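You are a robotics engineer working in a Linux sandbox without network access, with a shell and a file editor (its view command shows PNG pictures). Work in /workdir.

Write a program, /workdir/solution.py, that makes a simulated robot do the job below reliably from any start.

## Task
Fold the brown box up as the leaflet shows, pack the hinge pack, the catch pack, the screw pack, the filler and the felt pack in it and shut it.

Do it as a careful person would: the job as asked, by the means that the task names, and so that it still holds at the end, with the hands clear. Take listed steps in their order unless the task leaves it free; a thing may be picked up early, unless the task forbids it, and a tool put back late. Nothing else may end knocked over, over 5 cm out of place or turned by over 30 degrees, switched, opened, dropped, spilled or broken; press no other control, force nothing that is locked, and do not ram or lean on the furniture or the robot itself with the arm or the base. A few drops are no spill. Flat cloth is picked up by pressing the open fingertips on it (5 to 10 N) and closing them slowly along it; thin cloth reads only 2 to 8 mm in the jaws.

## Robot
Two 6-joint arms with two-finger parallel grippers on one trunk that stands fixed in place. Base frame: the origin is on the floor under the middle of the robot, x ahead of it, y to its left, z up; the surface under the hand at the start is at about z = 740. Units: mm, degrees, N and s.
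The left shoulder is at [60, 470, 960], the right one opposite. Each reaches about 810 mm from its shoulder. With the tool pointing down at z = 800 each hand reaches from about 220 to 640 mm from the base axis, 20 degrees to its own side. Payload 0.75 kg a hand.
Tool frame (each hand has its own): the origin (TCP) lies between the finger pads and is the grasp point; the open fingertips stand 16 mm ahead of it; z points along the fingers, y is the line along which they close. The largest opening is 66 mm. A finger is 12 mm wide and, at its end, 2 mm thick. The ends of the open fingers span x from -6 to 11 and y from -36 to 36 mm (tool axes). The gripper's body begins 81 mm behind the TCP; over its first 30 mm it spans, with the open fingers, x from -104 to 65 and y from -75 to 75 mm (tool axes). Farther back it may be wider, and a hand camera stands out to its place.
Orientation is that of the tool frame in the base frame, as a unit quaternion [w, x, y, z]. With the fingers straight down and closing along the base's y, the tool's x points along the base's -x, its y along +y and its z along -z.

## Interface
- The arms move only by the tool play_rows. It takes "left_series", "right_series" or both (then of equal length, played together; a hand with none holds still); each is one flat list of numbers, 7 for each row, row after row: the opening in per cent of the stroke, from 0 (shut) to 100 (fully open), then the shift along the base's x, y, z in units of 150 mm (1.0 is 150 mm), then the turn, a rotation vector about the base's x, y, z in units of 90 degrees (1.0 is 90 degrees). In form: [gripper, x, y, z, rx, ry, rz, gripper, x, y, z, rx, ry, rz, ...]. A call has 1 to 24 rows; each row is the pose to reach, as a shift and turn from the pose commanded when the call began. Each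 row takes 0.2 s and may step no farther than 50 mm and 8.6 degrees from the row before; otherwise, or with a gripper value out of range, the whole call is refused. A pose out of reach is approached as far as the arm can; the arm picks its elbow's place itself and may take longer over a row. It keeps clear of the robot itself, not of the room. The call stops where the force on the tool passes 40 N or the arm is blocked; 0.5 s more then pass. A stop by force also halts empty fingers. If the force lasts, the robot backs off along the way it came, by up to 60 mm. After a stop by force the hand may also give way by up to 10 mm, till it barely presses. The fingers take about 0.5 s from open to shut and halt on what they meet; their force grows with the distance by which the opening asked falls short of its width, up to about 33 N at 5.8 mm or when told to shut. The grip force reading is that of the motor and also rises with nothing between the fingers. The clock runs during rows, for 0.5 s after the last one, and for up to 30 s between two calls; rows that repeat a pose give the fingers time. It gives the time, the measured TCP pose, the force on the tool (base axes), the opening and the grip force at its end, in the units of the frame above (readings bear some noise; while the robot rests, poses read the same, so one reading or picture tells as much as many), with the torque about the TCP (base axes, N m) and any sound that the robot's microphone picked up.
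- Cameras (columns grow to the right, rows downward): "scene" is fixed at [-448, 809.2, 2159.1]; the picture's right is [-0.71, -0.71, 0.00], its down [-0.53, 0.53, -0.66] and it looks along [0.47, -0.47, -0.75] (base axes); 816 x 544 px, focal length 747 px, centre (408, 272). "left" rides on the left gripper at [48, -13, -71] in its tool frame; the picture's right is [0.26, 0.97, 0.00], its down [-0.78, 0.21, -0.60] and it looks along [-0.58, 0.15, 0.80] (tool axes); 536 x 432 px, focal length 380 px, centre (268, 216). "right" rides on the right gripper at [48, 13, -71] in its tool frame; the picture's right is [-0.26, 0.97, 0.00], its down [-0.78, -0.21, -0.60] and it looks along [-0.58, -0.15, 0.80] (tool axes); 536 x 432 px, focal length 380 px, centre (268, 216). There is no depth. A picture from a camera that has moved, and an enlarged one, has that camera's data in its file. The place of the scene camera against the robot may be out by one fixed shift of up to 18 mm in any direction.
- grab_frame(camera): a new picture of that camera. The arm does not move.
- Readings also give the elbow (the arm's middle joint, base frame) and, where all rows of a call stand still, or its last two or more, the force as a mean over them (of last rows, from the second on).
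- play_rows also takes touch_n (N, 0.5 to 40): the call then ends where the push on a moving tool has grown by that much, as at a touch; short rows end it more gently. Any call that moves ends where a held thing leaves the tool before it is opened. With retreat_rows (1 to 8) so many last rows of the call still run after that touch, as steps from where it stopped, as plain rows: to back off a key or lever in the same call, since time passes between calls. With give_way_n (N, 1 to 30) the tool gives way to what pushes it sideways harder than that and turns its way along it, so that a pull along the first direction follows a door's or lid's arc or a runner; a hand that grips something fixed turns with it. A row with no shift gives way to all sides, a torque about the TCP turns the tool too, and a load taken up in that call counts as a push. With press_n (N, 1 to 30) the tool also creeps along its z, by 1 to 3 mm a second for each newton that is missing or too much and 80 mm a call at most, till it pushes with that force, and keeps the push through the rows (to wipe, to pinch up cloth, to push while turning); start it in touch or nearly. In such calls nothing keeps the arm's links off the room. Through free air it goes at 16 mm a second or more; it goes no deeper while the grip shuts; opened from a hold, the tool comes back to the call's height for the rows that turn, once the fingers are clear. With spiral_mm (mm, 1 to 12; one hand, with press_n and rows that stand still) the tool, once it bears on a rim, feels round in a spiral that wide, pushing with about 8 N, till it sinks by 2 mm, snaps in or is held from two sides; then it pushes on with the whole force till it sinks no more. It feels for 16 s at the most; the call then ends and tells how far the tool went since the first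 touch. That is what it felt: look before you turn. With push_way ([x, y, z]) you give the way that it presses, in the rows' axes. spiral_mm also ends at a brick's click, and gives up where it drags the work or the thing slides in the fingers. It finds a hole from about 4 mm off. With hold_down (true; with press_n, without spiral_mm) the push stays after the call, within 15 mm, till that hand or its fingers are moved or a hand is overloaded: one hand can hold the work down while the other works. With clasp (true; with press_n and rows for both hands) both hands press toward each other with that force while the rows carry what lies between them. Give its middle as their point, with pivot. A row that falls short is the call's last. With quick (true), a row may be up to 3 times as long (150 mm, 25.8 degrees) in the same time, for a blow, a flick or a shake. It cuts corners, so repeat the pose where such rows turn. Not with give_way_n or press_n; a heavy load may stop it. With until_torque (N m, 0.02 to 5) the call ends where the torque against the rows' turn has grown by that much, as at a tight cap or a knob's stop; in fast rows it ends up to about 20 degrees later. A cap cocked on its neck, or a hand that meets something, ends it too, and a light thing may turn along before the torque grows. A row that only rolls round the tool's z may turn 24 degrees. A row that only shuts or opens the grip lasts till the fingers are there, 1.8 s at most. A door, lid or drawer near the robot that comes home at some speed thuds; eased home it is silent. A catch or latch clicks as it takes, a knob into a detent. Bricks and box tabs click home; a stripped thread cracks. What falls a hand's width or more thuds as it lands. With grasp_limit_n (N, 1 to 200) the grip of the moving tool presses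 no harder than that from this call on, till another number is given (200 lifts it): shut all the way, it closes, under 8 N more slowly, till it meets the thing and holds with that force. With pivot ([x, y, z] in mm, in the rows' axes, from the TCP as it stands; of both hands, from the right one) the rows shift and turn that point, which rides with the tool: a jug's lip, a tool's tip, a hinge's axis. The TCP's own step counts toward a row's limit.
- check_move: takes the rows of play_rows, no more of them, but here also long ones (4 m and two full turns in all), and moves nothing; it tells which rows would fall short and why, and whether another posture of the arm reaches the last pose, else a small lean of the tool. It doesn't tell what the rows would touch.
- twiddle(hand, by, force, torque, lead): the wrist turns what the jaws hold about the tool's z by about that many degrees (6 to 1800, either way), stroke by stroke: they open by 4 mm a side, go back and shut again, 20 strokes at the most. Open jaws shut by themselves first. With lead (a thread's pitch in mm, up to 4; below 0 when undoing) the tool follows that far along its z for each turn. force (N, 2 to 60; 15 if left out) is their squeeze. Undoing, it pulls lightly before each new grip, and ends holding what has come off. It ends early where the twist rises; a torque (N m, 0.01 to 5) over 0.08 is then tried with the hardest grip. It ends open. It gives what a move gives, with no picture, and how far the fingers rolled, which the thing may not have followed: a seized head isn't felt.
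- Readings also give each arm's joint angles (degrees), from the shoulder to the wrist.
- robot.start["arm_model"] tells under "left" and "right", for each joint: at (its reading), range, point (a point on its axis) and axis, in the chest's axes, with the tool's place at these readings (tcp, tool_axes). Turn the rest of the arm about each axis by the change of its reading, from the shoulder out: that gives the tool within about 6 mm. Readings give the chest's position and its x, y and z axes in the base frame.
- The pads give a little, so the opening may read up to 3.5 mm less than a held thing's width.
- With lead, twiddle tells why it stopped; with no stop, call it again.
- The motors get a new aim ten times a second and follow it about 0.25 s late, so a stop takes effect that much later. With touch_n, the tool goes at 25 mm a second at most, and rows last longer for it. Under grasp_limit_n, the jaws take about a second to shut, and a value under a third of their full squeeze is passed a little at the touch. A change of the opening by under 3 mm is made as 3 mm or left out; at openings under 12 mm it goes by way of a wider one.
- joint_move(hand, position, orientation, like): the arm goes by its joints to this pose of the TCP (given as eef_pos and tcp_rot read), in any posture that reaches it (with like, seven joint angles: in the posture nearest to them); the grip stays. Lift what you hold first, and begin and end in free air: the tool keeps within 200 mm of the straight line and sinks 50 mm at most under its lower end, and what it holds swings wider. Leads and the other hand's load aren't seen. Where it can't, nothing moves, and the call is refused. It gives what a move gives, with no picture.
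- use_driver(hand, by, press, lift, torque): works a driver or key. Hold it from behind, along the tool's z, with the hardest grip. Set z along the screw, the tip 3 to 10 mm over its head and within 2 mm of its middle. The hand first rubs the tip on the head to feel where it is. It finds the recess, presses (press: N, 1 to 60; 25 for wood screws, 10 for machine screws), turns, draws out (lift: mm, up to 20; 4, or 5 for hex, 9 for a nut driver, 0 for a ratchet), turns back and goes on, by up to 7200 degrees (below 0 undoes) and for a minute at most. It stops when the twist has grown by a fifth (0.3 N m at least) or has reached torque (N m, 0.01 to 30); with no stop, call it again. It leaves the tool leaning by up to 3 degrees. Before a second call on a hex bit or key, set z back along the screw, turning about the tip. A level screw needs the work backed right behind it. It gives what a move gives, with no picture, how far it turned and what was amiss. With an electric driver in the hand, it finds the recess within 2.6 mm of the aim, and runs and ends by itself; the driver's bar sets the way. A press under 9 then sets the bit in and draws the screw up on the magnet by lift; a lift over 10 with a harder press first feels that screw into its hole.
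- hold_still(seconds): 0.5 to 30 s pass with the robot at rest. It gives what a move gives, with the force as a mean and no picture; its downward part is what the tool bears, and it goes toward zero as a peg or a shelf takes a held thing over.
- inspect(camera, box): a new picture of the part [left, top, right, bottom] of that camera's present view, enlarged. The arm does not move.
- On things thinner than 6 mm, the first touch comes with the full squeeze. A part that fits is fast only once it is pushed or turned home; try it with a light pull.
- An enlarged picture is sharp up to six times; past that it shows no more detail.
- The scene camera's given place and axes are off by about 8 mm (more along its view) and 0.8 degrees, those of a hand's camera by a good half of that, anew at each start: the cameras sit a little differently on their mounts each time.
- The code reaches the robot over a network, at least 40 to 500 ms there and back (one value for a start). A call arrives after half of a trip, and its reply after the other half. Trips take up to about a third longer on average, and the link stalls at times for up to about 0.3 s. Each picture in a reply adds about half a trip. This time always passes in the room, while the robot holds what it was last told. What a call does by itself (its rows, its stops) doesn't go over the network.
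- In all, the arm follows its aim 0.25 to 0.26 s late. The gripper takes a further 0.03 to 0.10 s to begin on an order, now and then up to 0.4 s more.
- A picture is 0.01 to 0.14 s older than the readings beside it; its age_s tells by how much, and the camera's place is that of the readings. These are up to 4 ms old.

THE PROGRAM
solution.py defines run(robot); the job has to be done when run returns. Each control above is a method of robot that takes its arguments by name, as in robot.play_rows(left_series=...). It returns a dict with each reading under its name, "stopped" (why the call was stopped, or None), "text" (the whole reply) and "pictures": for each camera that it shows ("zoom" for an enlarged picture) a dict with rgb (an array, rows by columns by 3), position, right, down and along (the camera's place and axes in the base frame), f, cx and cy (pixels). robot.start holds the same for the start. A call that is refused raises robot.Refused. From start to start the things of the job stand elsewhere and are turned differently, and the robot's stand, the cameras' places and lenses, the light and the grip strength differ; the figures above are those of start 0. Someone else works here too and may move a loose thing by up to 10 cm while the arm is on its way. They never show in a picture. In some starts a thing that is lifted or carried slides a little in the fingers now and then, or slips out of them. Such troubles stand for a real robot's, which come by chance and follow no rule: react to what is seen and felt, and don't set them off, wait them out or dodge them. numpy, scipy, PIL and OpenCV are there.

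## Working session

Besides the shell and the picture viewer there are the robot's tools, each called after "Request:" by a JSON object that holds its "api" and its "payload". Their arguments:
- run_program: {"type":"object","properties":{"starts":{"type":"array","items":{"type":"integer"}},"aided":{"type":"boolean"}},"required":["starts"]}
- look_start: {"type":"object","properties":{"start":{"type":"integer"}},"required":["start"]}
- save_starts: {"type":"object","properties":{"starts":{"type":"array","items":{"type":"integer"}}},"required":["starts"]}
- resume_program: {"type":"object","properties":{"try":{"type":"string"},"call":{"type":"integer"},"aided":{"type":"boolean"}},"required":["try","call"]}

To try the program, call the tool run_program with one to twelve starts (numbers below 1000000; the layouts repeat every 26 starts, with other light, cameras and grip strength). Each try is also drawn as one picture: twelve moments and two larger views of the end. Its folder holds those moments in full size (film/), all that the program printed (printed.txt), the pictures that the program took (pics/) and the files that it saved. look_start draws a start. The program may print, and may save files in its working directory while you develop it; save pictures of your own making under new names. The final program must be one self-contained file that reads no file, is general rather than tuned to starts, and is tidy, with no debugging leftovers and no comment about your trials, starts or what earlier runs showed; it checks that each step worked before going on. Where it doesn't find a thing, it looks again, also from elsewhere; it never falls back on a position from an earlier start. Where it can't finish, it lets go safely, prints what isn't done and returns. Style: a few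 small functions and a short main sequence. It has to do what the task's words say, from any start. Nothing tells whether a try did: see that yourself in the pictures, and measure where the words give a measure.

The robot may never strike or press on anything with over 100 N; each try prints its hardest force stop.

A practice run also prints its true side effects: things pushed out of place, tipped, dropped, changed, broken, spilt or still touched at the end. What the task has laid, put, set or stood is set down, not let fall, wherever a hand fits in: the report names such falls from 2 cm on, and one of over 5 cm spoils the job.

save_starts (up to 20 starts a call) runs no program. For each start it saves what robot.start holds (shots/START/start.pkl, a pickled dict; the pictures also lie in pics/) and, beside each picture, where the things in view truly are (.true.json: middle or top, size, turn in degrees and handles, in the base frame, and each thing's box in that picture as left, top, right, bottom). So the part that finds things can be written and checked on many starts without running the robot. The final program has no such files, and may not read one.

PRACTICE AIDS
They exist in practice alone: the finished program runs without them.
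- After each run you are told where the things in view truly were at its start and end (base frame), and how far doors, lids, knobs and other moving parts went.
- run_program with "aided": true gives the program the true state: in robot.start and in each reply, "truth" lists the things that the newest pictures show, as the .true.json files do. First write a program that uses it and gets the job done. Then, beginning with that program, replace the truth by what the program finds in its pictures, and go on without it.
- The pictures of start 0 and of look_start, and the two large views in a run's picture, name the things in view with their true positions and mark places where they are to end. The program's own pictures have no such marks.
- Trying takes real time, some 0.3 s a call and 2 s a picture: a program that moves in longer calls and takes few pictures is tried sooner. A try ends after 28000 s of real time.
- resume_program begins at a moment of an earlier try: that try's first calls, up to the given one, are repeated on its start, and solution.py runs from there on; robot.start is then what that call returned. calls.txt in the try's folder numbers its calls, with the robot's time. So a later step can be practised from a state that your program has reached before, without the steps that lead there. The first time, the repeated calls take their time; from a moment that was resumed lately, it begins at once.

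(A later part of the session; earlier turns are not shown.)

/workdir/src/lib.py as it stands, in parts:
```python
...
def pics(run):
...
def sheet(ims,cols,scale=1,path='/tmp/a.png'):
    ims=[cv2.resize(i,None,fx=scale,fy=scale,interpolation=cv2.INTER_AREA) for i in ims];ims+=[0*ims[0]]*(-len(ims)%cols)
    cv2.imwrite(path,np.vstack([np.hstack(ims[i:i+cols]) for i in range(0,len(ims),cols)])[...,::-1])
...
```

Request:
{"api": "run_program", "payload": {"starts": [0,1,2,4,7,9,12,14], "aided": true}}

```text
start 0: the program ran to its end; ended at 826 s after 419 calls; force stops 0; side effects: none; picture: runs/049_start0/film.png
truly, at the start (base frame, mm): brown box middle [432.0, -39.0, 741.0], turned 22.0 degrees; hinge pack middle [407.0, 461.0, 750.0], turned 33.0 degrees; brown box inside top [432.0, -38.0, 743.0], turned 22.0 degrees; catch pack middle [476.0, -358.0, 750.0], turned 123.0 degrees; screw pack middle [516.0, 342.0, 750.0], turned 31.0 degrees; filler middle [407.0, -471.0, 750.0], turned -64.0 degrees; felt pack middle [344.0, -310.0, 749.0], turned 24.0 degrees; brown box left front ear middle [360.0, -205.0, 741.0], turned to -0.0 degrees (shut 90.0, open 0.0); brown box inner wall middle [501.0, -214.0, 741.0], turned to -0.0 degrees (shut 90.0, open 0.0); brown box wall top middle [491.0, -186.0, 741.0], turned to -0.0 degrees (shut 90.0, open 0.0); brown box front wall middle [480.0, -159.0, 741.0], turned to -0.0 degrees (shut 90.0, open 0.0); brown box back wall middle [385.0, 80.0, 741.0], turned to -0.0 degrees (shut 90.0, open 0.0); brown box lid middle [340.0, 194.0, 741.0], turned to -0.0 degrees (shut 90.0, open 0.0); brown box left side middle [313.0, -86.0, 741.0], turned to 0.0 degrees (shut 90.0, open 0.0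); brown box left back ear middle [266.0, 32.0, 741.0], turned to 0.0 degrees (shut 90.0, open 0.0); brown box left lid wing middle [229.0, 154.0, 741.0], turned to 0.0 degrees (shut 90.0, open 0.0)
truly, at the end (base frame, mm): brown box middle [403.0, 7.0, 742.0], turned 3.0 degrees; hinge pack middle [407.0, 461.0, 750.0], turned 33.0 degrees; brown box inside top [403.0, 8.0, 743.0], turned 3.0 degrees; catch pack middle [476.0, -358.0, 750.0], turned 123.0 degrees; screw pack middle [504.0, 475.0, 750.0], turned -82.0 degrees; filler middle [407.0, -471.0, 750.0], turned -64.0 degrees; felt pack middle [365.0, -382.0, 749.0], turned 81.0 degrees; brown box lid flap middle [381.0, 376.0, 742.0], turned to 0.3 degrees (shut 90.0, open 0.0); brown box lid middle [388.0, 258.0, 741.0], turned to 0.0 degrees (shut 90.0, open 0.0); brown box right lid wing middle [506.0, 268.0, 742.0], turned to 0.3 degrees (shut 90.0, open 0.0); brown box wall top middle [411.0, -127.0, 786.0], turned to 55.3 degrees (shut 90.0, open 0.0); brown box inner wall middle [410.0, -105.0, 804.0], turned to 38.3 degrees (shut 90.0, open 0.0); brown box left lid wing middle [270.0, 254.0, 742.0], turned to 0.1 degrees (shut 90.0, open 0.0); brown box right back ear middle [469.0, 110.0, 768.0], turned to 86.9 degrees (shut 90.0, open 0.0); brown box back wall middle [396.0, 135.0, 742.0], turned to -0.0 degrees (shut 90.0, open 0.0); brown box front wall middle [410.0, -112.0, 762.0], turned to 50.8 degrees (shut 90.0, open 0.0)
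truly, parts that move: brown box left front ear turns from 90 (shut) to 0 (open) degrees: -0 at the start, -47.2 to 143.4 on the way, 87.3 at the end; brown box inner wall turns from 90 (shut) to 0 (open) degrees: -0 at the start, -0.2 to 72.9 on the way, 38.3 at the end; brown box wall top turns from 90 (shut) to 0 (open) degrees: -0 at the start, -0.1 to 97.3 on the way, 55.3 at the end; brown box front wall turns from 90 (shut) to 0 (open) degrees: -0 at the start, -0 to 88.9 on the way, 50.8 at the end; brown box back wall turns from 90 (shut) to 0 (open) degrees: -0 at the start, -0.3 to 0.4 on the way, -0 at the end; brown box lid turns from 90 (shut) to 0 (open) degrees: -0 at the start, -0 to 0.1 on the way, 0 at the end; brown box left side turns from 90 (shut) to 0 (open) degrees: 0 at the start, 0 to 151.5 on the way, 90 at the end; brown box left back ear turns from 90 (shut) to 0 (open) degrees: 0 at the start, -47.2 to 143.6 on the way, 84.5 at the end
While trying to roll the front wall: the rolled wall is not between the fingers
Stopped: the box is not to be made out. Not done: fold tray, fold lid, fill, close

start 1: the program ran to its end; ended at 1091 s after 579 calls; force stops 0; side effects: none; picture: runs/049_start1/film.png
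truly, at the start (base frame, mm): brown box middle [407.0, 13.0, 741.0], turned 170.0 degrees; hinge pack middle [354.0, 287.0, 750.0], turned 129.0 degrees; brown box inside top [407.0, 12.0, 743.0], turned 170.0 degrees; catch pack middle [364.0, -473.0, 750.0], turned -135.0 degrees; screw pack middle [477.0, 304.0, 750.0], turned -156.0 degrees; filler middle [455.0, -459.0, 750.0], turned 169.0 degrees; felt pack middle [325.0, -393.0, 749.0], turned 177.0 degrees; brown box lid middle [361.0, -234.0, 741.0], turned to 0.0 degrees (shut 90.0, open 0.0); brown box right side middle [281.0, 37.0, 741.0], turned to 0.0 degrees (shut 90.0, open 0.0); brown box right lid wing middle [245.0, -216.0, 741.0], turned to 0.0 degrees (shut 90.0, open 0.0); brown box right front ear middle [304.0, 162.0, 741.0], turned to -0.0 degrees (shut 90.0, open 0.0); brown box back wall middle [384.0, -113.0, 741.0], turned to -0.0 degrees (shut 90.0, open 0.0); brown box lid flap middle [340.0, -350.0, 741.0], turned to 0.0 degrees (shut 90.0, open 0.0); brown box left lid wing middle [477.0, -259.0, 741.0], turned to 0.0 degrees (shut 90.0, open 0.0); brown box right back ear middle [258.0, -89.0, 741.0], turned to 0.0 degrees (shut 90.0, open 0.0); brown box front wall middle [430.0, 139.0, 741.0], turned to -0.0 degrees (shut 90.0, open 0.0)
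truly, at the end (base frame, mm): brown box middle [401.0, 136.0, 741.0], turned 179.0 degrees; hinge pack middle [410.0, 378.0, 750.0], turned 98.0 degrees; brown box inside top [401.0, 134.0, 743.0], turned 179.0 degrees; catch pack middle [364.0, -473.0, 750.0], turned -135.0 degrees; screw pack middle [505.0, 377.0, 750.0], turned 96.0 degrees; filler middle [455.0, -459.0, 750.0], turned 169.0 degrees; felt pack middle [550.0, -486.0, 749.0], turned -98.0 degrees; brown box wall top middle [403.0, 234.0, 795.0], turned to 84.7 degrees (shut 90.0, open 0.0); brown box front wall middle [403.0, 237.0, 768.0], turned to 89.5 degrees (shut 90.0, open 0.0); brown box inner wall middle [403.0, 230.0, 769.0], turned to 94.5 degrees (shut 90.0, open 0.0); brown box right front ear middle [330.0, 235.0, 768.0], turned to 89.6 degrees (shut 90.0, open 0.0); brown box lid flap middle [396.0, -234.0, 742.0], turned to 0.6 degrees (shut 90.0, open 0.0); brown box right side middle [299.0, 137.0, 768.0], turned to 89.5 degrees (shut 90.0, open 0.0); brown box left side middle [503.0, 134.0, 768.0], turned to 89.9 degrees (shut 90.0, open 0.0); brown box lid middle [398.0, -116.0, 742.0], turned to -0.2 degrees (shut 90.0, open 0.0); brown box right lid wing middle [280.0, -118.0, 743.0], turned to 4.8 degrees (shut 90.0, open 0.0)
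truly, parts that move: brown box lid turns from 90 (shut) to 0 (open) degrees: 0 at the start, -2.4 to 6.4 on the way, -0.2 at the end; brown box right side turns from 90 (shut) to 0 (open) degrees: 0 at the start, -0.1 to 146.9 on the way, 89.5 at the end; brown box right lid wing turns from 90 (shut) to 0 (open) degrees: 0 at the start, -0.2 to 4.8 on the way, 4.8 at the end; brown box right front ear turns from 90 (shut) to 0 (open) degrees: -0 at the start, -27.9 to 141.2 on the way, 89.6 at the end; brown box back wall turns from 90 (shut) to 0 (open) degrees: -0 at the start, -0.7 to 87.1 on the way, 0.2 at the end; brown box lid flap turns from 90 (shut) to 0 (open) degrees: 0 at the start, -9.2 to 19.9 on the way, 0.6 at the end; brown box left lid wing turns from 90 (shut) to 0 (open) degrees: 0 at the start, 0 to 0.2 on the way, 0.2 at the end; brown box right back ear turns from 90 (shut) to 0 (open) degrees: 0 at the start, -27.9 to 144.6 on the way, 85.1 at the end
While trying to move the screw pack aside: the screw pack is not between the fingers
While trying to raise the lid: the lid's flap is not between the fingers
Stopped: could not fold the ('wing', -1). Not done: fold lid, fill, close

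start 2: the program ran to its end; ended at 183 s after 99 calls; force stops 0; side effects: none; picture: runs/049_start2/film.png
truly, at the start (base frame, mm): brown box middle [468.0, 38.0, 741.0], turned 156.0 degrees; hinge pack middle [289.0, 433.0, 750.0], turned 8.0 degrees; catch pack middle [321.0, -406.0, 750.0], turned 109.0 degrees; screw pack middle [565.0, 418.0, 750.0], turned -169.0 degrees; filler middle [578.0, -290.0, 750.0], turned -135.0 degrees; felt pack middle [665.0, -335.0, 749.0], turned -153.0 degrees; brown box right front ear middle [404.0, 207.0, 741.0], turned to -0.0 degrees (shut 90.0, open 0.0); brown box right side middle [351.0, 91.0, 741.0], turned to 0.0 degrees (shut 90.0, open 0.0); brown box front wall middle [521.0, 155.0, 741.0], turned to -0.0 degrees (shut 90.0, open 0.0); brown box lid middle [364.0, -191.0, 741.0], turned to 0.0 degrees (shut 90.0, open 0.0); brown box wall top middle [533.0, 182.0, 741.0], turned to -0.0 degrees (shut 90.0, open 0.0); brown box inner wall middle [545.0, 209.0, 741.0], turned to 0.0 degrees (shut 90.0, open 0.0); brown box left lid wing middle [470.0, -243.0, 741.0], turned to 0.0 degrees (shut 90.0, open 0.0); brown box lid flap middle [315.0, -299.0, 741.0], turned to 0.0 degrees (shut 90.0, open 0.0); brown box back wall middle [415.0, -79.0, 741.0], turned to -0.0 degrees (shut 90.0, open 0.0); brown box right lid wing middle [255.0, -145.0, 741.0], turned to 0.0 degrees (shut 90.0, open 0.0)
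truly, at the end (base frame, mm): brown box middle [468.0, 38.0, 741.0], turned 156.0 degrees; hinge pack middle [289.0, 433.0, 750.0], turned 8.0 degrees; brown box inside top [467.0, 36.0, 743.0], turned 156.0 degrees; catch pack middle [321.0, -406.0, 750.0], turned 109.0 degrees; screw pack middle [565.0, 418.0, 750.0], turned -169.0 degrees; filler middle [578.0, -290.0, 750.0], turned -135.0 degrees; felt pack middle [665.0, -335.0, 749.0], turned -153.0 degrees; brown box lid flap middle [315.0, -299.0, 741.0], turned to 0.0 degrees (shut 90.0, open 0.0); brown box left lid wing middle [470.0, -243.0, 741.0], turned to 0.0 degrees (shut 90.0, open 0.0); brown box right front ear middle [404.0, 207.0, 741.0], turned to -0.0 degrees (shut 90.0, open 0.0); brown box lid middle [364.0, -191.0, 741.0], turned to 0.0 degrees (shut 90.0, open 0.0); brown box inner wall middle [545.0, 209.0, 741.0], turned to 0.0 degrees (shut 90.0, open 0.0); brown box wall top middle [533.0, 182.0, 741.0], turned to -0.0 degrees (shut 90.0, open 0.0); brown box front wall middle [521.0, 155.0, 741.0], turned to -0.0 degrees (shut 90.0, open 0.0); brown box left back ear middle [532.0, -131.0, 741.0], turned to 0.0 degrees (shut 90.0, open 0.0); brown box right lid wing middle [255.0, -145.0, 741.0], turned to 0.0 degrees (shut 90.0, open 0.0)
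truly, parts that move: brown box right front ear turns from 90 (shut) to 0 (open) degrees: -0 at the start, -0 to -0 on the way, -0 at the end; brown box right side turns from 90 (shut) to 0 (open) degrees: 0 at the start, 0 to 0 on the way, 0 at the end; brown box front wall turns from 90 (shut) to 0 (open) degrees: -0 at the start, -0 to -0 on the way, -0 at the end; brown box lid turns from 90 (shut) to 0 (open) degrees: 0 at the start, 0 to 0 on the way, 0 at the end; brown box wall top turns from 90 (shut) to 0 (open) degrees: -0 at the start, -0 to -0 on the way, -0 at the end; brown box inner wall turns from 90 (shut) to 0 (open) degrees: 0 at the start, 0 to 0 on the way, 0 at the end; brown box left lid wing turns from 90 (shut) to 0 (open) degrees: 0 at the start, 0 to 0 on the way, 0 at the end; brown box lid flap turns from 90 (shut) to 0 (open) degrees: 0 at the start, 0 to 0 on the way, 0 at the end
Stopped: not to be found: hinge pack. Not done: make room, fold tray, fold lid, fill, close

start 4: the program ran to its end; ended at 395 s after 241 calls; force stops 0; side effects: none; picture: runs/049_start4/film.png
truly, at the start (base frame, mm): brown box middle [494.0, 23.0, 741.0], turned 178.0 degrees; hinge pack middle [683.0, 285.0, 750.0], turned -14.0 degrees; brown box inside top [494.0, 21.0, 743.0], turned 178.0 degrees; catch pack middle [459.0, -490.0, 750.0], turned -93.0 degrees; screw pack middle [434.0, 388.0, 750.0], turned 15.0 degrees; filler middle [365.0, -443.0, 750.0], turned 84.0 degrees; felt pack middle [325.0, -356.0, 749.0], turned 35.0 degrees; brown box lid middle [485.0, -228.0, 741.0], turned to 0.0 degrees (shut 90.0, open 0.0); brown box right lid wing middle [366.0, -227.0, 741.0], turned to 0.0 degrees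 (shut 90.0, open 0.0); brown box lid flap middle [480.0, -347.0, 741.0], turned to 0.0 degrees (shut 90.0, open 0.0); brown box right side middle [366.0, 28.0, 741.0], turned to 0.0 degrees (shut 90.0, open 0.0); brown box right front ear middle [371.0, 155.0, 741.0], turned to -0.0 degrees (shut 90.0, open 0.0); brown box back wall middle [489.0, -105.0, 741.0], turned to -0.0 degrees (shut 90.0, open 0.0); brown box right back ear middle [361.0, -100.0, 741.0], turned to 0.0 degrees (shut 90.0, open 0.0); brown box left lid wing middle [602.0, -236.0, 741.0], turned to 0.0 degrees (shut 90.0, open 0.0); brown box front wall middle [499.0, 151.0, 741.0], turned to -0.0 degrees (shut 90.0, open 0.0)
truly, at the end (base frame, mm): brown box middle [494.0, 23.0, 741.0], turned 178.0 degrees; hinge pack middle [683.0, 285.0, 750.0], turned -14.0 degrees; brown box inside top [494.0, 21.0, 743.0], turned 178.0 degrees; catch pack middle [459.0, -490.0, 750.0], turned -93.0 degrees; screw pack middle [434.0, 388.0, 750.0], turned 15.0 degrees; filler middle [360.0, -480.0, 750.0], turned 133.0 degrees; felt pack middle [552.0, -478.0, 749.0], turned 80.0 degrees; brown box lid flap middle [480.0, -347.0, 741.0], turned to 0.0 degrees (shut 90.0, open 0.0); brown box right lid wing middle [366.0, -227.0, 741.0], turned to 0.0 degrees (shut 90.0, open 0.0); brown box lid middle [485.0, -228.0, 741.0], turned to 0.0 degrees (shut 90.0, open 0.0); brown box inner wall middle [501.0, 210.0, 741.0], turned to 0.0 degrees (shut 90.0, open 0.0); brown box right front ear middle [371.0, 155.0, 741.0], turned to -0.0 degrees (shut 90.0, open 0.0); brown box wall top middle [500.0, 181.0, 741.0], turned to -0.0 degrees (shut 90.0, open 0.0); brown box front wall middle [499.0, 151.0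, 741.0], turned to -0.0 degrees (shut 90.0, open 0.0); brown box left lid wing middle [602.0, -236.0, 741.0], turned to 0.0 degrees (shut 90.0, open 0.0); brown box right back ear middle [361.0, -100.0, 741.0], turned to 0.0 degrees (shut 90.0, open 0.0)
truly, parts that move: brown box lid turns from 90 (shut) to 0 (open) degrees: 0 at the start, 0 to 0 on the way, 0 at the end; brown box right lid wing turns from 90 (shut) to 0 (open) degrees: 0 at the start, 0 to 0 on the way, 0 at the end; brown box lid flap turns from 90 (shut) to 0 (open) degrees: 0 at the start, 0 to 0 on the way, 0 at the end; brown box right side turns from 90 (shut) to 0 (open) degrees: 0 at the start, 0 to 0 on the way, 0 at the end; brown box right front ear turns from 90 (shut) to 0 (open) degrees: -0 at the start, -0 to -0 on the way, -0 at the end; brown box back wall turns from 90 (shut) to 0 (open) degrees: -0 at the start, -0 to -0 on the way, -0 at the end; brown box right back ear turns from 90 (shut) to 0 (open) degrees: 0 at the start, 0 to 0 on the way, 0 at the end; brown box left lid wing turns from 90 (shut) to 0 (open) degrees: 0 at the start, 0 to 0 on the way, 0 at the end
While trying to move the hinge pack aside: the hinge pack does not lie still
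While trying to move the hinge pack aside: the hinge pack does not lie still
While trying to move the hinge pack aside: the hinge pack does not lie still
Stopped: could not move the hinge pack aside. Not done: make room, fold tray, fold lid, fill, close

start 7: the program ran to its end; ended at 198 s after 99 calls; force stops 0; side effects: none; picture: runs/049_start7/film.png
truly, at the start (base frame, mm): brown box middle [386.0, 116.0, 741.0], turned 174.0 degrees; hinge pack middle [409.0, 421.0, 750.0], turned 177.0 degrees; brown box inside top [386.0, 114.0, 743.0], turned 174.0 degrees; catch pack middle [625.0, -321.0, 750.0], turned 171.0 degrees; screw pack middle [538.0, 436.0, 750.0], turned 33.0 degrees; filler middle [660.0, -407.0, 750.0], turned 132.0 degrees; felt pack middle [304.0, -437.0, 749.0], turned -122.0 degrees; brown box right side middle [258.0, 128.0, 741.0], turned to 0.0 degrees (shut 90.0, open 0.0); brown box lid middle [362.0, -134.0, 741.0], turned to 0.0 degrees (shut 90.0, open 0.0); brown box right lid wing middle [244.0, -126.0, 741.0], turned to 0.0 degrees (shut 90.0, open 0.0); brown box back wall middle [373.0, -12.0, 741.0], turned to -0.0 degrees (shut 90.0, open 0.0); brown box front wall middle [398.0, 243.0, 741.0], turned to -0.0 degrees (shut 90.0, open 0.0); brown box right front ear middle [271.0, 255.0, 741.0], turned to -0.0 degrees (shut 90.0, open 0.0); brown box right back ear middle [246.0, 1.0, 741.0], turned to 0.0 degrees (shut 90.0, open 0.0); brown box wall top middle [401.0, 273.0, 741.0], turned to -0.0 degrees (shut 90.0, open 0.0); brown box left lid wing middle [479.0, -149.0, 741.0], turned to 0.0 degrees (shut 90.0, open 0.0)
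truly, at the end (base frame, mm): brown box middle [386.0, 116.0, 741.0], turned 174.0 degrees; hinge pack middle [409.0, 421.0, 750.0], turned 177.0 degrees; brown box inside top [386.0, 114.0, 743.0], turned 174.0 degrees; catch pack middle [625.0, -321.0, 750.0], turned 171.0 degrees; screw pack middle [538.0, 436.0, 750.0], turned 33.0 degrees; filler middle [660.0, -407.0, 750.0], turned 132.0 degrees; felt pack middle [304.0, -437.0, 749.0], turned -122.0 degrees; brown box inner wall middle [404.0, 302.0, 741.0], turned to 0.0 degrees (shut 90.0, open 0.0); brown box wall top middle [401.0, 273.0, 741.0], turned to -0.0 degrees (shut 90.0, open 0.0); brown box front wall middle [398.0, 243.0, 741.0], turned to -0.0 degrees (shut 90.0, open 0.0); brown box lid flap middle [350.0, -252.0, 741.0], turned to 0.0 degrees (shut 90.0, open 0.0); brown box right front ear middle [271.0, 255.0, 741.0], turned to -0.0 degrees (shut 90.0, open 0.0); brown box left front ear middle [526.0, 230.0, 741.0], turned to -0.0 degrees (shut 90.0, open 0.0); brown box left lid wing middle [479.0, -149.0, 741.0], turned to 0.0 degrees (shut 90.0, open 0.0); brown box lid middle [362.0, -134.0, 741.0], turned to 0.0 degrees (shut 90.0, open 0.0); brown box right side middle [258.0, 128.0, 741.0], turned to 0.0 degrees (shut 90.0, open 0.0)
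truly, parts that move: brown box right side turns from 90 (shut) to 0 (open) degrees: 0 at the start, 0 to 0 on the way, 0 at the end; brown box lid turns from 90 (shut) to 0 (open) degrees: 0 at the start, 0 to 0 on the way, 0 at the end; brown box right lid wing turns from 90 (shut) to 0 (open) degrees: 0 at the start, 0 to 0 on the way, 0 at the end; brown box back wall turns from 90 (shut) to 0 (open) degrees: -0 at the start, -0 to -0 on the way, -0 at the end; brown box front wall turns from 90 (shut) to 0 (open) degrees: -0 at the start, -0 to -0 on the way, -0 at the end; brown box right front ear turns from 90 (shut) to 0 (open) degrees: -0 at the start, -0 to -0 on the way, -0 at the end; brown box right back ear turns from 90 (shut) to 0 (open) degrees: 0 at the start, 0 to 0 on the way, 0 at the end; brown box wall top turns from 90 (shut) to 0 (open) degrees: -0 at the start, -0 to -0 on the way, -0 at the end
Stopped: not to be found: felt pack. Not done: make room, fold tray, fold lid, fill, close

start 9: the program ran to its end; ended at 193 s after 99 calls; force stops 0; side effects: none; picture: runs/049_start9/film.png
truly, at the start (base frame, mm): brown box middle [398.0, 173.0, 741.0], turned -171.0 degrees; hinge pack middle [340.0, 488.0, 750.0], turned -141.0 degrees; brown box inside top [398.0, 171.0, 743.0], turned -171.0 degrees; catch pack middle [657.0, -233.0, 750.0], turned 179.0 degrees; screw pack middle [578.0, 439.0, 750.0], turned -103.0 degrees; filler middle [637.0, -309.0, 750.0], turned -81.0 degrees; felt pack middle [285.0, -221.0, 749.0], turned 53.0 degrees; brown box front wall middle [377.0, 300.0, 741.0], turned to -0.0 degrees (shut 90.0, open 0.0); brown box wall top middle [372.0, 329.0, 741.0], turned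 to -0.0 degrees (shut 90.0, open 0.0); brown box inner wall middle [367.0, 358.0, 741.0], turned to 0.0 degrees (shut 90.0, open 0.0); brown box left front ear middle [504.0, 320.0, 741.0], turned to -0.0 degrees (shut 90.0, open 0.0); brown box right lid wing middle [323.0, -98.0, 741.0], turned to 0.0 degrees (shut 90.0, open 0.0); brown box left side middle [525.0, 194.0, 741.0], turned to 0.0 degrees (shut 90.0, open 0.0); brown box lid middle [439.0, -75.0, 741.0], turned to 0.0 degrees (shut 90.0, open 0.0); brown box right front ear middle [251.0, 278.0, 741.0], turned to -0.0 degrees (shut 90.0, open 0.0); brown box right back ear middle [293.0, 26.0, 741.0], turned to 0.0 degrees (shut 90.0, open 0.0)
truly, at the end (base frame, mm): brown box middle [398.0, 173.0, 741.0], turned -171.0 degrees; hinge pack middle [340.0, 488.0, 750.0], turned -141.0 degrees; brown box inside top [398.0, 171.0, 743.0], turned -171.0 degrees; catch pack middle [657.0, -233.0, 750.0], turned 179.0 degrees; screw pack middle [578.0, 439.0, 750.0], turned -103.0 degrees; filler middle [637.0, -309.0, 750.0], turned -81.0 degrees; felt pack middle [285.0, -221.0, 749.0], turned 53.0 degrees; brown box wall top middle [372.0, 329.0, 741.0], turned to -0.0 degrees (shut 90.0, open 0.0); brown box front wall middle [377.0, 300.0, 741.0], turned to -0.0 degrees (shut 90.0, open 0.0); brown box inner wall middle [367.0, 358.0, 741.0], turned to 0.0 degrees (shut 90.0, open 0.0); brown box left front ear middle [504.0, 320.0, 741.0], turned to -0.0 degrees (shut 90.0, open 0.0); brown box right front ear middle [251.0, 278.0, 741.0], turned to -0.0 degrees (shut 90.0, open 0.0); brown box lid flap middle [458.0, -192.0, 741.0], turned to 0.0 degrees (shut 90.0, open 0.0); brown box left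 side middle [525.0, 194.0, 741.0], turned to 0.0 degrees (shut 90.0, open 0.0); brown box right side middle [272.0, 152.0, 741.0], turned to 0.0 degrees (shut 90.0, open 0.0); brown box right lid wing middle [323.0, -98.0, 741.0], turned to 0.0 degrees (shut 90.0, open 0.0)
truly, parts that move: brown box front wall turns from 90 (shut) to 0 (open) degrees: -0 at the start, -0 to -0 on the way, -0 at the end; brown box wall top turns from 90 (shut) to 0 (open) degrees: -0 at the start, -0 to -0 on the way, -0 at the end; brown box inner wall turns from 90 (shut) to 0 (open) degrees: 0 at the start, 0 to 0 on the way, 0 at the end; brown box left front ear turns from 90 (shut) to 0 (open) degrees: -0 at the start, -0 to -0 on the way, -0 at the end; brown box right lid wing turns from 90 (shut) to 0 (open) degrees: 0 at the start, 0 to 0 on the way, 0 at the end; brown box left side turns from 90 (shut) to 0 (open) degrees: 0 at the start, 0 to 0 on the way, 0 at the end; brown box lid turns from 90 (shut) to 0 (open) degrees: 0 at the start, 0 to 0 on the way, 0 at the end; brown box right front ear turns from 90 (shut) to 0 (open) degrees: -0 at the start, -0 to -0 on the way, -0 at the end
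Stopped: not to be found: felt pack. Not done: make room, fold tray, fold lid, fill, close

start 12: the program ran to its end; ended at 602 s after 288 calls; force stops 0; side effects: none; picture: runs/049_start12/film.png
truly, at the start (base frame, mm): brown box middle [363.0, -31.0, 741.0], turned 175.0 degrees; hinge pack middle [290.0, 309.0, 750.0], turned 56.0 degrees; brown box inside top [363.0, -33.0, 743.0], turned 175.0 degrees; catch pack middle [458.0, -492.0, 750.0], turned 64.0 degrees; screw pack middle [575.0, 332.0, 750.0], turned -131.0 degrees; filler middle [549.0, -555.0, 750.0], turned -7.0 degrees; felt pack middle [540.0, -446.0, 749.0], turned -6.0 degrees; brown box front wall middle [375.0, 96.0, 741.0], turned to -0.0 degrees (shut 90.0, open 0.0); brown box wall top middle [378.0, 126.0, 741.0], turned to -0.0 degrees (shut 90.0, open 0.0); brown box right side middle [236.0, -19.0, 741.0], turned to 0.0 degrees (shut 90.0, open 0.0); brown box inner wall middle [380.0, 155.0, 741.0], turned to 0.0 degrees (shut 90.0, open 0.0); brown box right front ear middle [248.0, 108.0, 741.0], turned to -0.0 degrees (shut 90.0, open 0.0); brown box lid middle [340.0, -281.0, 741.0], turned to 0.0 degrees (shut 90.0, open 0.0); brown box left side middle [491.0, -43.0, 741.0], turned to 0.0 degrees (shut 90.0, open 0.0); brown box back wall middle [351.0, -159.0, 741.0], turned to -0.0 degrees (shut 90.0, open 0.0); brown box left front ear middle [502.0, 84.0, 741.0], turned to -0.0 degrees (shut 90.0, open 0.0)
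truly, at the end (base frame, mm): brown box middle [413.0, -9.0, 742.0], turned -179.0 degrees; hinge pack middle [452.0, 377.0, 750.0], turned -81.0 degrees; brown box inside top [413.0, -10.0, 743.0], turned -179.0 degrees; catch pack middle [458.0, -492.0, 750.0], turned 64.0 degrees; screw pack middle [356.0, 375.0, 750.0], turned 99.0 degrees; filler middle [549.0, -555.0, 750.0], turned -7.0 degrees; felt pack middle [361.0, -484.0, 749.0], turned 79.0 degrees; brown box lid flap middle [419.0, -378.0, 742.0], turned to 0.1 degrees (shut 90.0, open 0.0); brown box lid middle [417.0, -260.0, 741.0], turned to 0.0 degrees (shut 90.0, open 0.0); brown box right lid wing middle [299.0, -265.0, 742.0], turned to 0.2 degrees (shut 90.0, open 0.0); brown box inner wall middle [410.0, 179.0, 742.0], turned to -0.0 degrees (shut 90.0, open 0.0); brown box left lid wing middle [535.0, -262.0, 742.0], turned to 0.2 degrees (shut 90.0, open 0.0); brown box wall top middle [411.0, 149.0, 741.0], turned to 0.0 degrees (shut 90.0, open 0.0); brown box back wall middle [415.0, -137.0, 742.0], turned to -0.0 degrees (shut 90.0, open 0.0); brown box front wall middle [411.0, 120.0, 741.0], turned to -0.0 degrees (shut 90.0, open 0.0); brown box right back ear middle [287.0, -138.0, 742.0], turned to 0.1 degrees (shut 90.0, open 0.0)
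truly, parts that move: brown box front wall turns from 90 (shut) to 0 (open) degrees: -0 at the start, -0 to -0 on the way, -0 at the end; brown box wall top turns from 90 (shut) to 0 (open) degrees: -0 at the start, -0 to -0 on the way, 0 at the end; brown box right side turns from 90 (shut) to 0 (open) degrees: 0 at the start, 0 to 0.3 on the way, 0.3 at the end; brown box inner wall turns from 90 (shut) to 0 (open) degrees: 0 at the start, 0 to 0 on the way, -0 at the end; brown box right front ear turns from 90 (shut) to 0 (open) degrees: -0 at the start, -0 to -0 on the way, -0 at the end; brown box lid turns from 90 (shut) to 0 (open) degrees: 0 at the start, 0 to 0 on the way, 0 at the end; brown box left side turns from 90 (shut) to 0 (open) degrees: 0 at the start, 0 to 0.1 on the way, 0.1 at the end; brown box back wall turns from 90 (shut) to 0 (open) degrees: -0 at the start, -0 to 0.1 on the way, -0 at the end
Stopped: could not move the box. Not done: fold tray, fold lid, fill, close

start 14: the program ran to its end; ended at 401 s after 211 calls; force stops 0; side effects: none; picture: runs/049_start14/film.png
truly, at the start (base frame, mm): brown box middle [422.0, 117.0, 741.0], turned 158.0 degrees; hinge pack middle [359.0, 513.0, 750.0], turned -87.0 degrees; brown box inside top [422.0, 116.0, 743.0], turned 158.0 degrees; catch pack middle [286.0, -439.0, 750.0], turned 72.0 degrees; screw pack middle [617.0, 378.0, 750.0], turned 10.0 degrees; filler middle [639.0, -210.0, 750.0], turned -22.0 degrees; felt pack middle [714.0, -359.0, 749.0], turned -150.0 degrees; wide door rail middle [383.0, -903.0, 755.0], turned -90.0 degrees; brown box right side middle [303.0, 164.0, 741.0], turned to 0.0 degrees (shut 90.0, open 0.0); brown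 box right front ear middle [350.0, 283.0, 741.0], turned to -0.0 degrees (shut 90.0, open 0.0); brown box front wall middle [469.0, 237.0, 741.0], turned to -0.0 degrees (shut 90.0, open 0.0); brown box wall top middle [480.0, 264.0, 741.0], turned to -0.0 degrees (shut 90.0, open 0.0); brown box inner wall middle [491.0, 292.0, 741.0], turned to 0.0 degrees (shut 90.0, open 0.0); narrow door rail middle [383.0, -978.0, 755.0], turned -90.0 degrees; brown box right back ear middle [256.0, 46.0, 741.0], turned to 0.0 degrees (shut 90.0, open 0.0); brown box back wall middle [375.0, -2.0, 741.0], turned to -0.0 degrees (shut 90.0, open 0.0)
truly, at the end (base frame, mm): brown box middle [415.0, -5.0, 742.0], turned 177.0 degrees; hinge pack middle [359.0, 513.0, 750.0], turned -87.0 degrees; brown box inside top [415.0, -7.0, 743.0], turned 177.0 degrees; catch pack middle [451.0, -479.0, 750.0], turned 80.0 degrees; screw pack middle [448.0, 382.0, 750.0], turned -83.0 degrees; filler middle [354.0, -479.0, 750.0], turned 57.0 degrees; felt pack middle [543.0, -481.0, 749.0], turned -99.0 degrees; brown box lid flap middle [394.0, -374.0, 742.0], turned to 0.4 degrees (shut 90.0, open 0.0); brown box lid middle [401.0, -256.0, 741.0], turned to 0.0 degrees (shut 90.0, open 0.0); brown box left lid wing middle [518.0, -266.0, 742.0], turned to 0.6 degrees (shut 90.0, open 0.0); brown box right lid wing middle [283.0, -252.0, 742.0], turned to 0.3 degrees (shut 90.0, open 0.0); brown box inner wall middle [426.0, 182.0, 742.0], turned to -0.0 degrees (shut 90.0, open 0.0); brown box wall top middle [425.0, 153.0, 742.0], turned to 0.0 degrees (shut 90.0, open 0.0); brown box back wall middle [408.0, -133.0, 742.0], turned to -0.0 degrees (shut 90.0, open 0.0); brown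 box front wall middle [423.0, 123.0, 742.0], turned to 0.0 degrees (shut 90.0, open 0.0); brown box right front ear middle [295.0, 130.0, 742.0], turned to 0.0 degrees (shut 90.0, open 0.0)
truly, parts that move: brown box right side turns from 90 (shut) to 0 (open) degrees: 0 at the start, 0 to 0.2 on the way, 0.2 at the end; brown box right front ear turns from 90 (shut) to 0 (open) degrees: -0 at the start, -0 to -0 on the way, 0 at the end; brown box front wall turns from 90 (shut) to 0 (open) degrees: -0 at the start, -0 to 0.1 on the way, 0 at the end; brown box wall top turns from 90 (shut) to 0 (open) degrees: -0 at the start, -0 to -0 on the way, 0 at the end; brown box inner wall turns from 90 (shut) to 0 (open) degrees: 0 at the start, 0 to 0 on the way, -0 at the end; brown box right back ear turns from 90 (shut) to 0 (open) degrees: 0 at the start, 0 to 0 on the way, 0 at the end; brown box back wall turns from 90 (shut) to 0 (open) degrees: -0 at the start, -0 to -0 on the way, -0 at the end; brown box left front ear turns from 90 (shut) to 0 (open) degrees: -0 at the start, -0 to -0 on the way, 0 at the end
While trying to move the filler aside: stopped in row 3 (right hand): the held thing left the tool; the commanded pose is now the measured one
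Stopped: could not move the box. Not done: fold tray, fold lid, fill, close
```

```bash
cd /workdir
grep -h "pack hinge" runs/049_start4/log.txt | head -8; grep -E "slid|LOOK" runs/049_start12/log.txt | cut -c1-170 | head -14; grep -E "screw" runs/049_start1/log.txt | cut -c1-150;  grep -E "filler" runs/049_start14/log.txt | cut -c1-150
```

```text
69 pack hinge pack [686.9 283.6 166.2] [683.0, 285.0, 750.0] -14.0 0
113 pack hinge pack [687.6 284.  166.2] [683.0, 285.0, 750.0] -14.0 0
121 pack hinge pack [686.3 284.4 165.6] [683.0, 285.0, 750.0] -14.0 0
129 pack hinge pack [687.4 284.1 165. ] [683.0, 285.0, 750.0] -14.0 0
137 pack hinge pack [686.6 283.7 165. ] [683.0, 285.0, 750.0] -14.0 0
145 pack hinge pack [686.1 284.6 165. ] [683.0, 285.0, 750.0] -14.0 0
157 pack hinge pack [687.  283.5 165. ] [683.0, 285.0, 750.0] -14.0 0
165 pack hinge pack [686.6 284.2 165. ] [683.0, 285.0, 750.0] -14.0 0
125 LOOK 253 0.04 [362.6 -28.1] -4.7  | true [363.0, -31.0] 175.0 t0 
128 slid l tip [-1.6 55.   5.9] err [-2.   0.1 -0.3] F [-4.  4. 10.] op 0.0 23.6 [397.0, -15.0] 177.0 t0 
128 slid r tip [  -2.6 -226.5    6. ] err [-2.6 -1.8  0.1] F [-9. -3. 12.] op 0.0 21.3 [397.0, -15.0] 177.0 t0 
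134 LOOK 273 0.04 [397.8 -11.5] -2.4  | true [398.0, -15.0] 177.0 t0 
137 slid l tip [ 1.4 56.6  6.6] err [0.9 1.7 0.5] F [ 1. -1.  3.] op 0.0 23.1 [408.0, -7.0] 179.0 t0 
137 slid r tip [  -1.7 -225.2    5.9] err [-1.7 -0.5  0.1] F [-7. -3. 12.] op 0.0 23.4 [408.0, -7.0] 179.0 t0 
143 LOOK 291 0.05 [407.8  -3.8] -0.4  | true [408.0, -7.0] 179.0 t0 
178 LOOK 367 0.05 [409.8  -2. ] -0.3  | true [410.0, -5.0] 179.0 t0 
181 slid l tip [ 2.9 57.1  6.7] err [2.5 2.1 0.5] F [ 6. -2.  4.] op 0.0 22.6 [399.0, -6.0] 180.0 t0 
181 slid r tip [  -1.6 -227.4    6. ] err [-1.6 -2.7  0.2] F [5. 0. 3.] op 0.0 22.5 [399.0, -6.0] 180.0 t0 
187 LOOK 386 0.05 [398.  -3.] 0.1  | true [398.0, -6.0] 180.0 t0 
190 slid l tip [ 1.  55.1  6.8] err [0.5 0.2 0.6] F [ 4. -1.  3.] op 0.0 22.2 [392.0, -8.0] 180.0 t0 
190 slid r tip [  -2.6 -225.8    6. ] err [-2.6 -1.1  0.2] F [4. 1. 4.] op 0.0 23.5 [392.0, -8.0] 180.0 t0 
196 LOOK 405 0.04 [392.   -5.2] 0.1  | true [392.0, -8.0] 180.0 t0 
79 pack screw pack [481.9 309.9  25.6] [477.0, 304.0, 750.0] -156.0 0
105 STEP move the screw pack aside
108 pack screw pack [481.  309.8 205. ] [477.0, 304.0, 750.0] -156.0 0
111 carry screw pack l tip [ 15.  298.7   5.1] err [-0.8  0.1 -1.9] F [-0. -0.  2.] op 25.8 0.1 
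111 TROUBLE move the screw pack aside the screw pack is not between the fingers
115 STEP move the screw pack aside
133 pack screw pack [568.8 277.5 190. ] [564.0, 271.0, 750.0] -174.0 0
136 pack screw pack [568.7 276.8 185.6] [564.0, 271.0, 750.0] -174.0 0
140 carry screw pack l tip [110.5 282.    8.5] err [2.6 0.9 1.5] F [ 0. -1.  2.] op 39.9 12.0 
141 carry screw pack l tip [109.8 281.6  45.1] err [1.9 0.6 4.1] F [ 4. -1. -2.] op 39.7 15.9 
142 carry screw pack l tip [ 29.4 370.3  40.1] err [-2.9 -2.4 -0.9] F [-3. -1.  0.] op 39.7 16.1 
143 carry screw pack l tip [ 29.8 371.9  32.7] err [-2.6 -0.7 -0.3] F [-3. -1.  0.] op 39.7 16.0 
144 carry screw pack l tip [ 31.8 373.6   8.6] err [-0.6  0.9  3.1] F [-5.  0.  7.] op 39.7 16.0 
79 pack filler [ 639. -211.  130.] [639.0, -210.0, 750.0] -22.0 0
106 STEP move the filler aside
109 pack filler [ 639.6 -211.2   73.8] [639.0, -210.0, 750.0] -22.0 0
113 carry filler r tip [ 323.9 -226.     7.4] err [ 1.2 -0.9  0.4] F [-1. -0.  3.] op 48.1 16.2 
114 TROUBLE move the filler aside stopped in row 3 (right hand): the held thing left the tool; the commanded pose is now the measured one
118 STEP move the filler aside
121 pack filler [ 641.5 -205.5   46.2] [641.0, -204.0, 750.0] -23.0 0
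127 carry filler r tip [ 322.4 -218.4    6.8] err [ 0.1  0.7 -0.2] F [-4. -4.  2.] op 48.1 16.0 
128 carry filler r tip [ 321.  -218.4   40.6] err [-1.3  0.7 -0.4] F [ 4.  4. -3.] op 48.1 15.6 
129 carry filler r tip [ 160.5 -579.1   41.7] err [4.1 0.5 0.7] F [ 2.  1. -3.] op 48.1 15.9 
130 carry filler r tip [ 154.3 -580.7   32.5] err [-2.1 -1.2 -0.5] F [0. 0. 1.] op 48.1 15.8 
131 carry filler r tip [ 153.8 -580.2    5.5] err [-2.6 -0.7 -0. ] F [-2. -0.  2.] op 48.1 15.7 
```

```bash
cd /workdir/src; cat > /tmp/s1.py <<'E'
exec(open('/workdir/src/lib.py').read())
I=[]
for n,ks in ((2,(20,24,26)),(7,(21,25,27)),(9,(21,25,27)),(4,(-1,-3,-5))):
    cell,P=pics(f'049_start{n}');I+=[P[k][2]['rgb'] for k in ks]
sheet(I,6,.5)
E
python3 /tmp/s1.py
```

```text
(no output)
```

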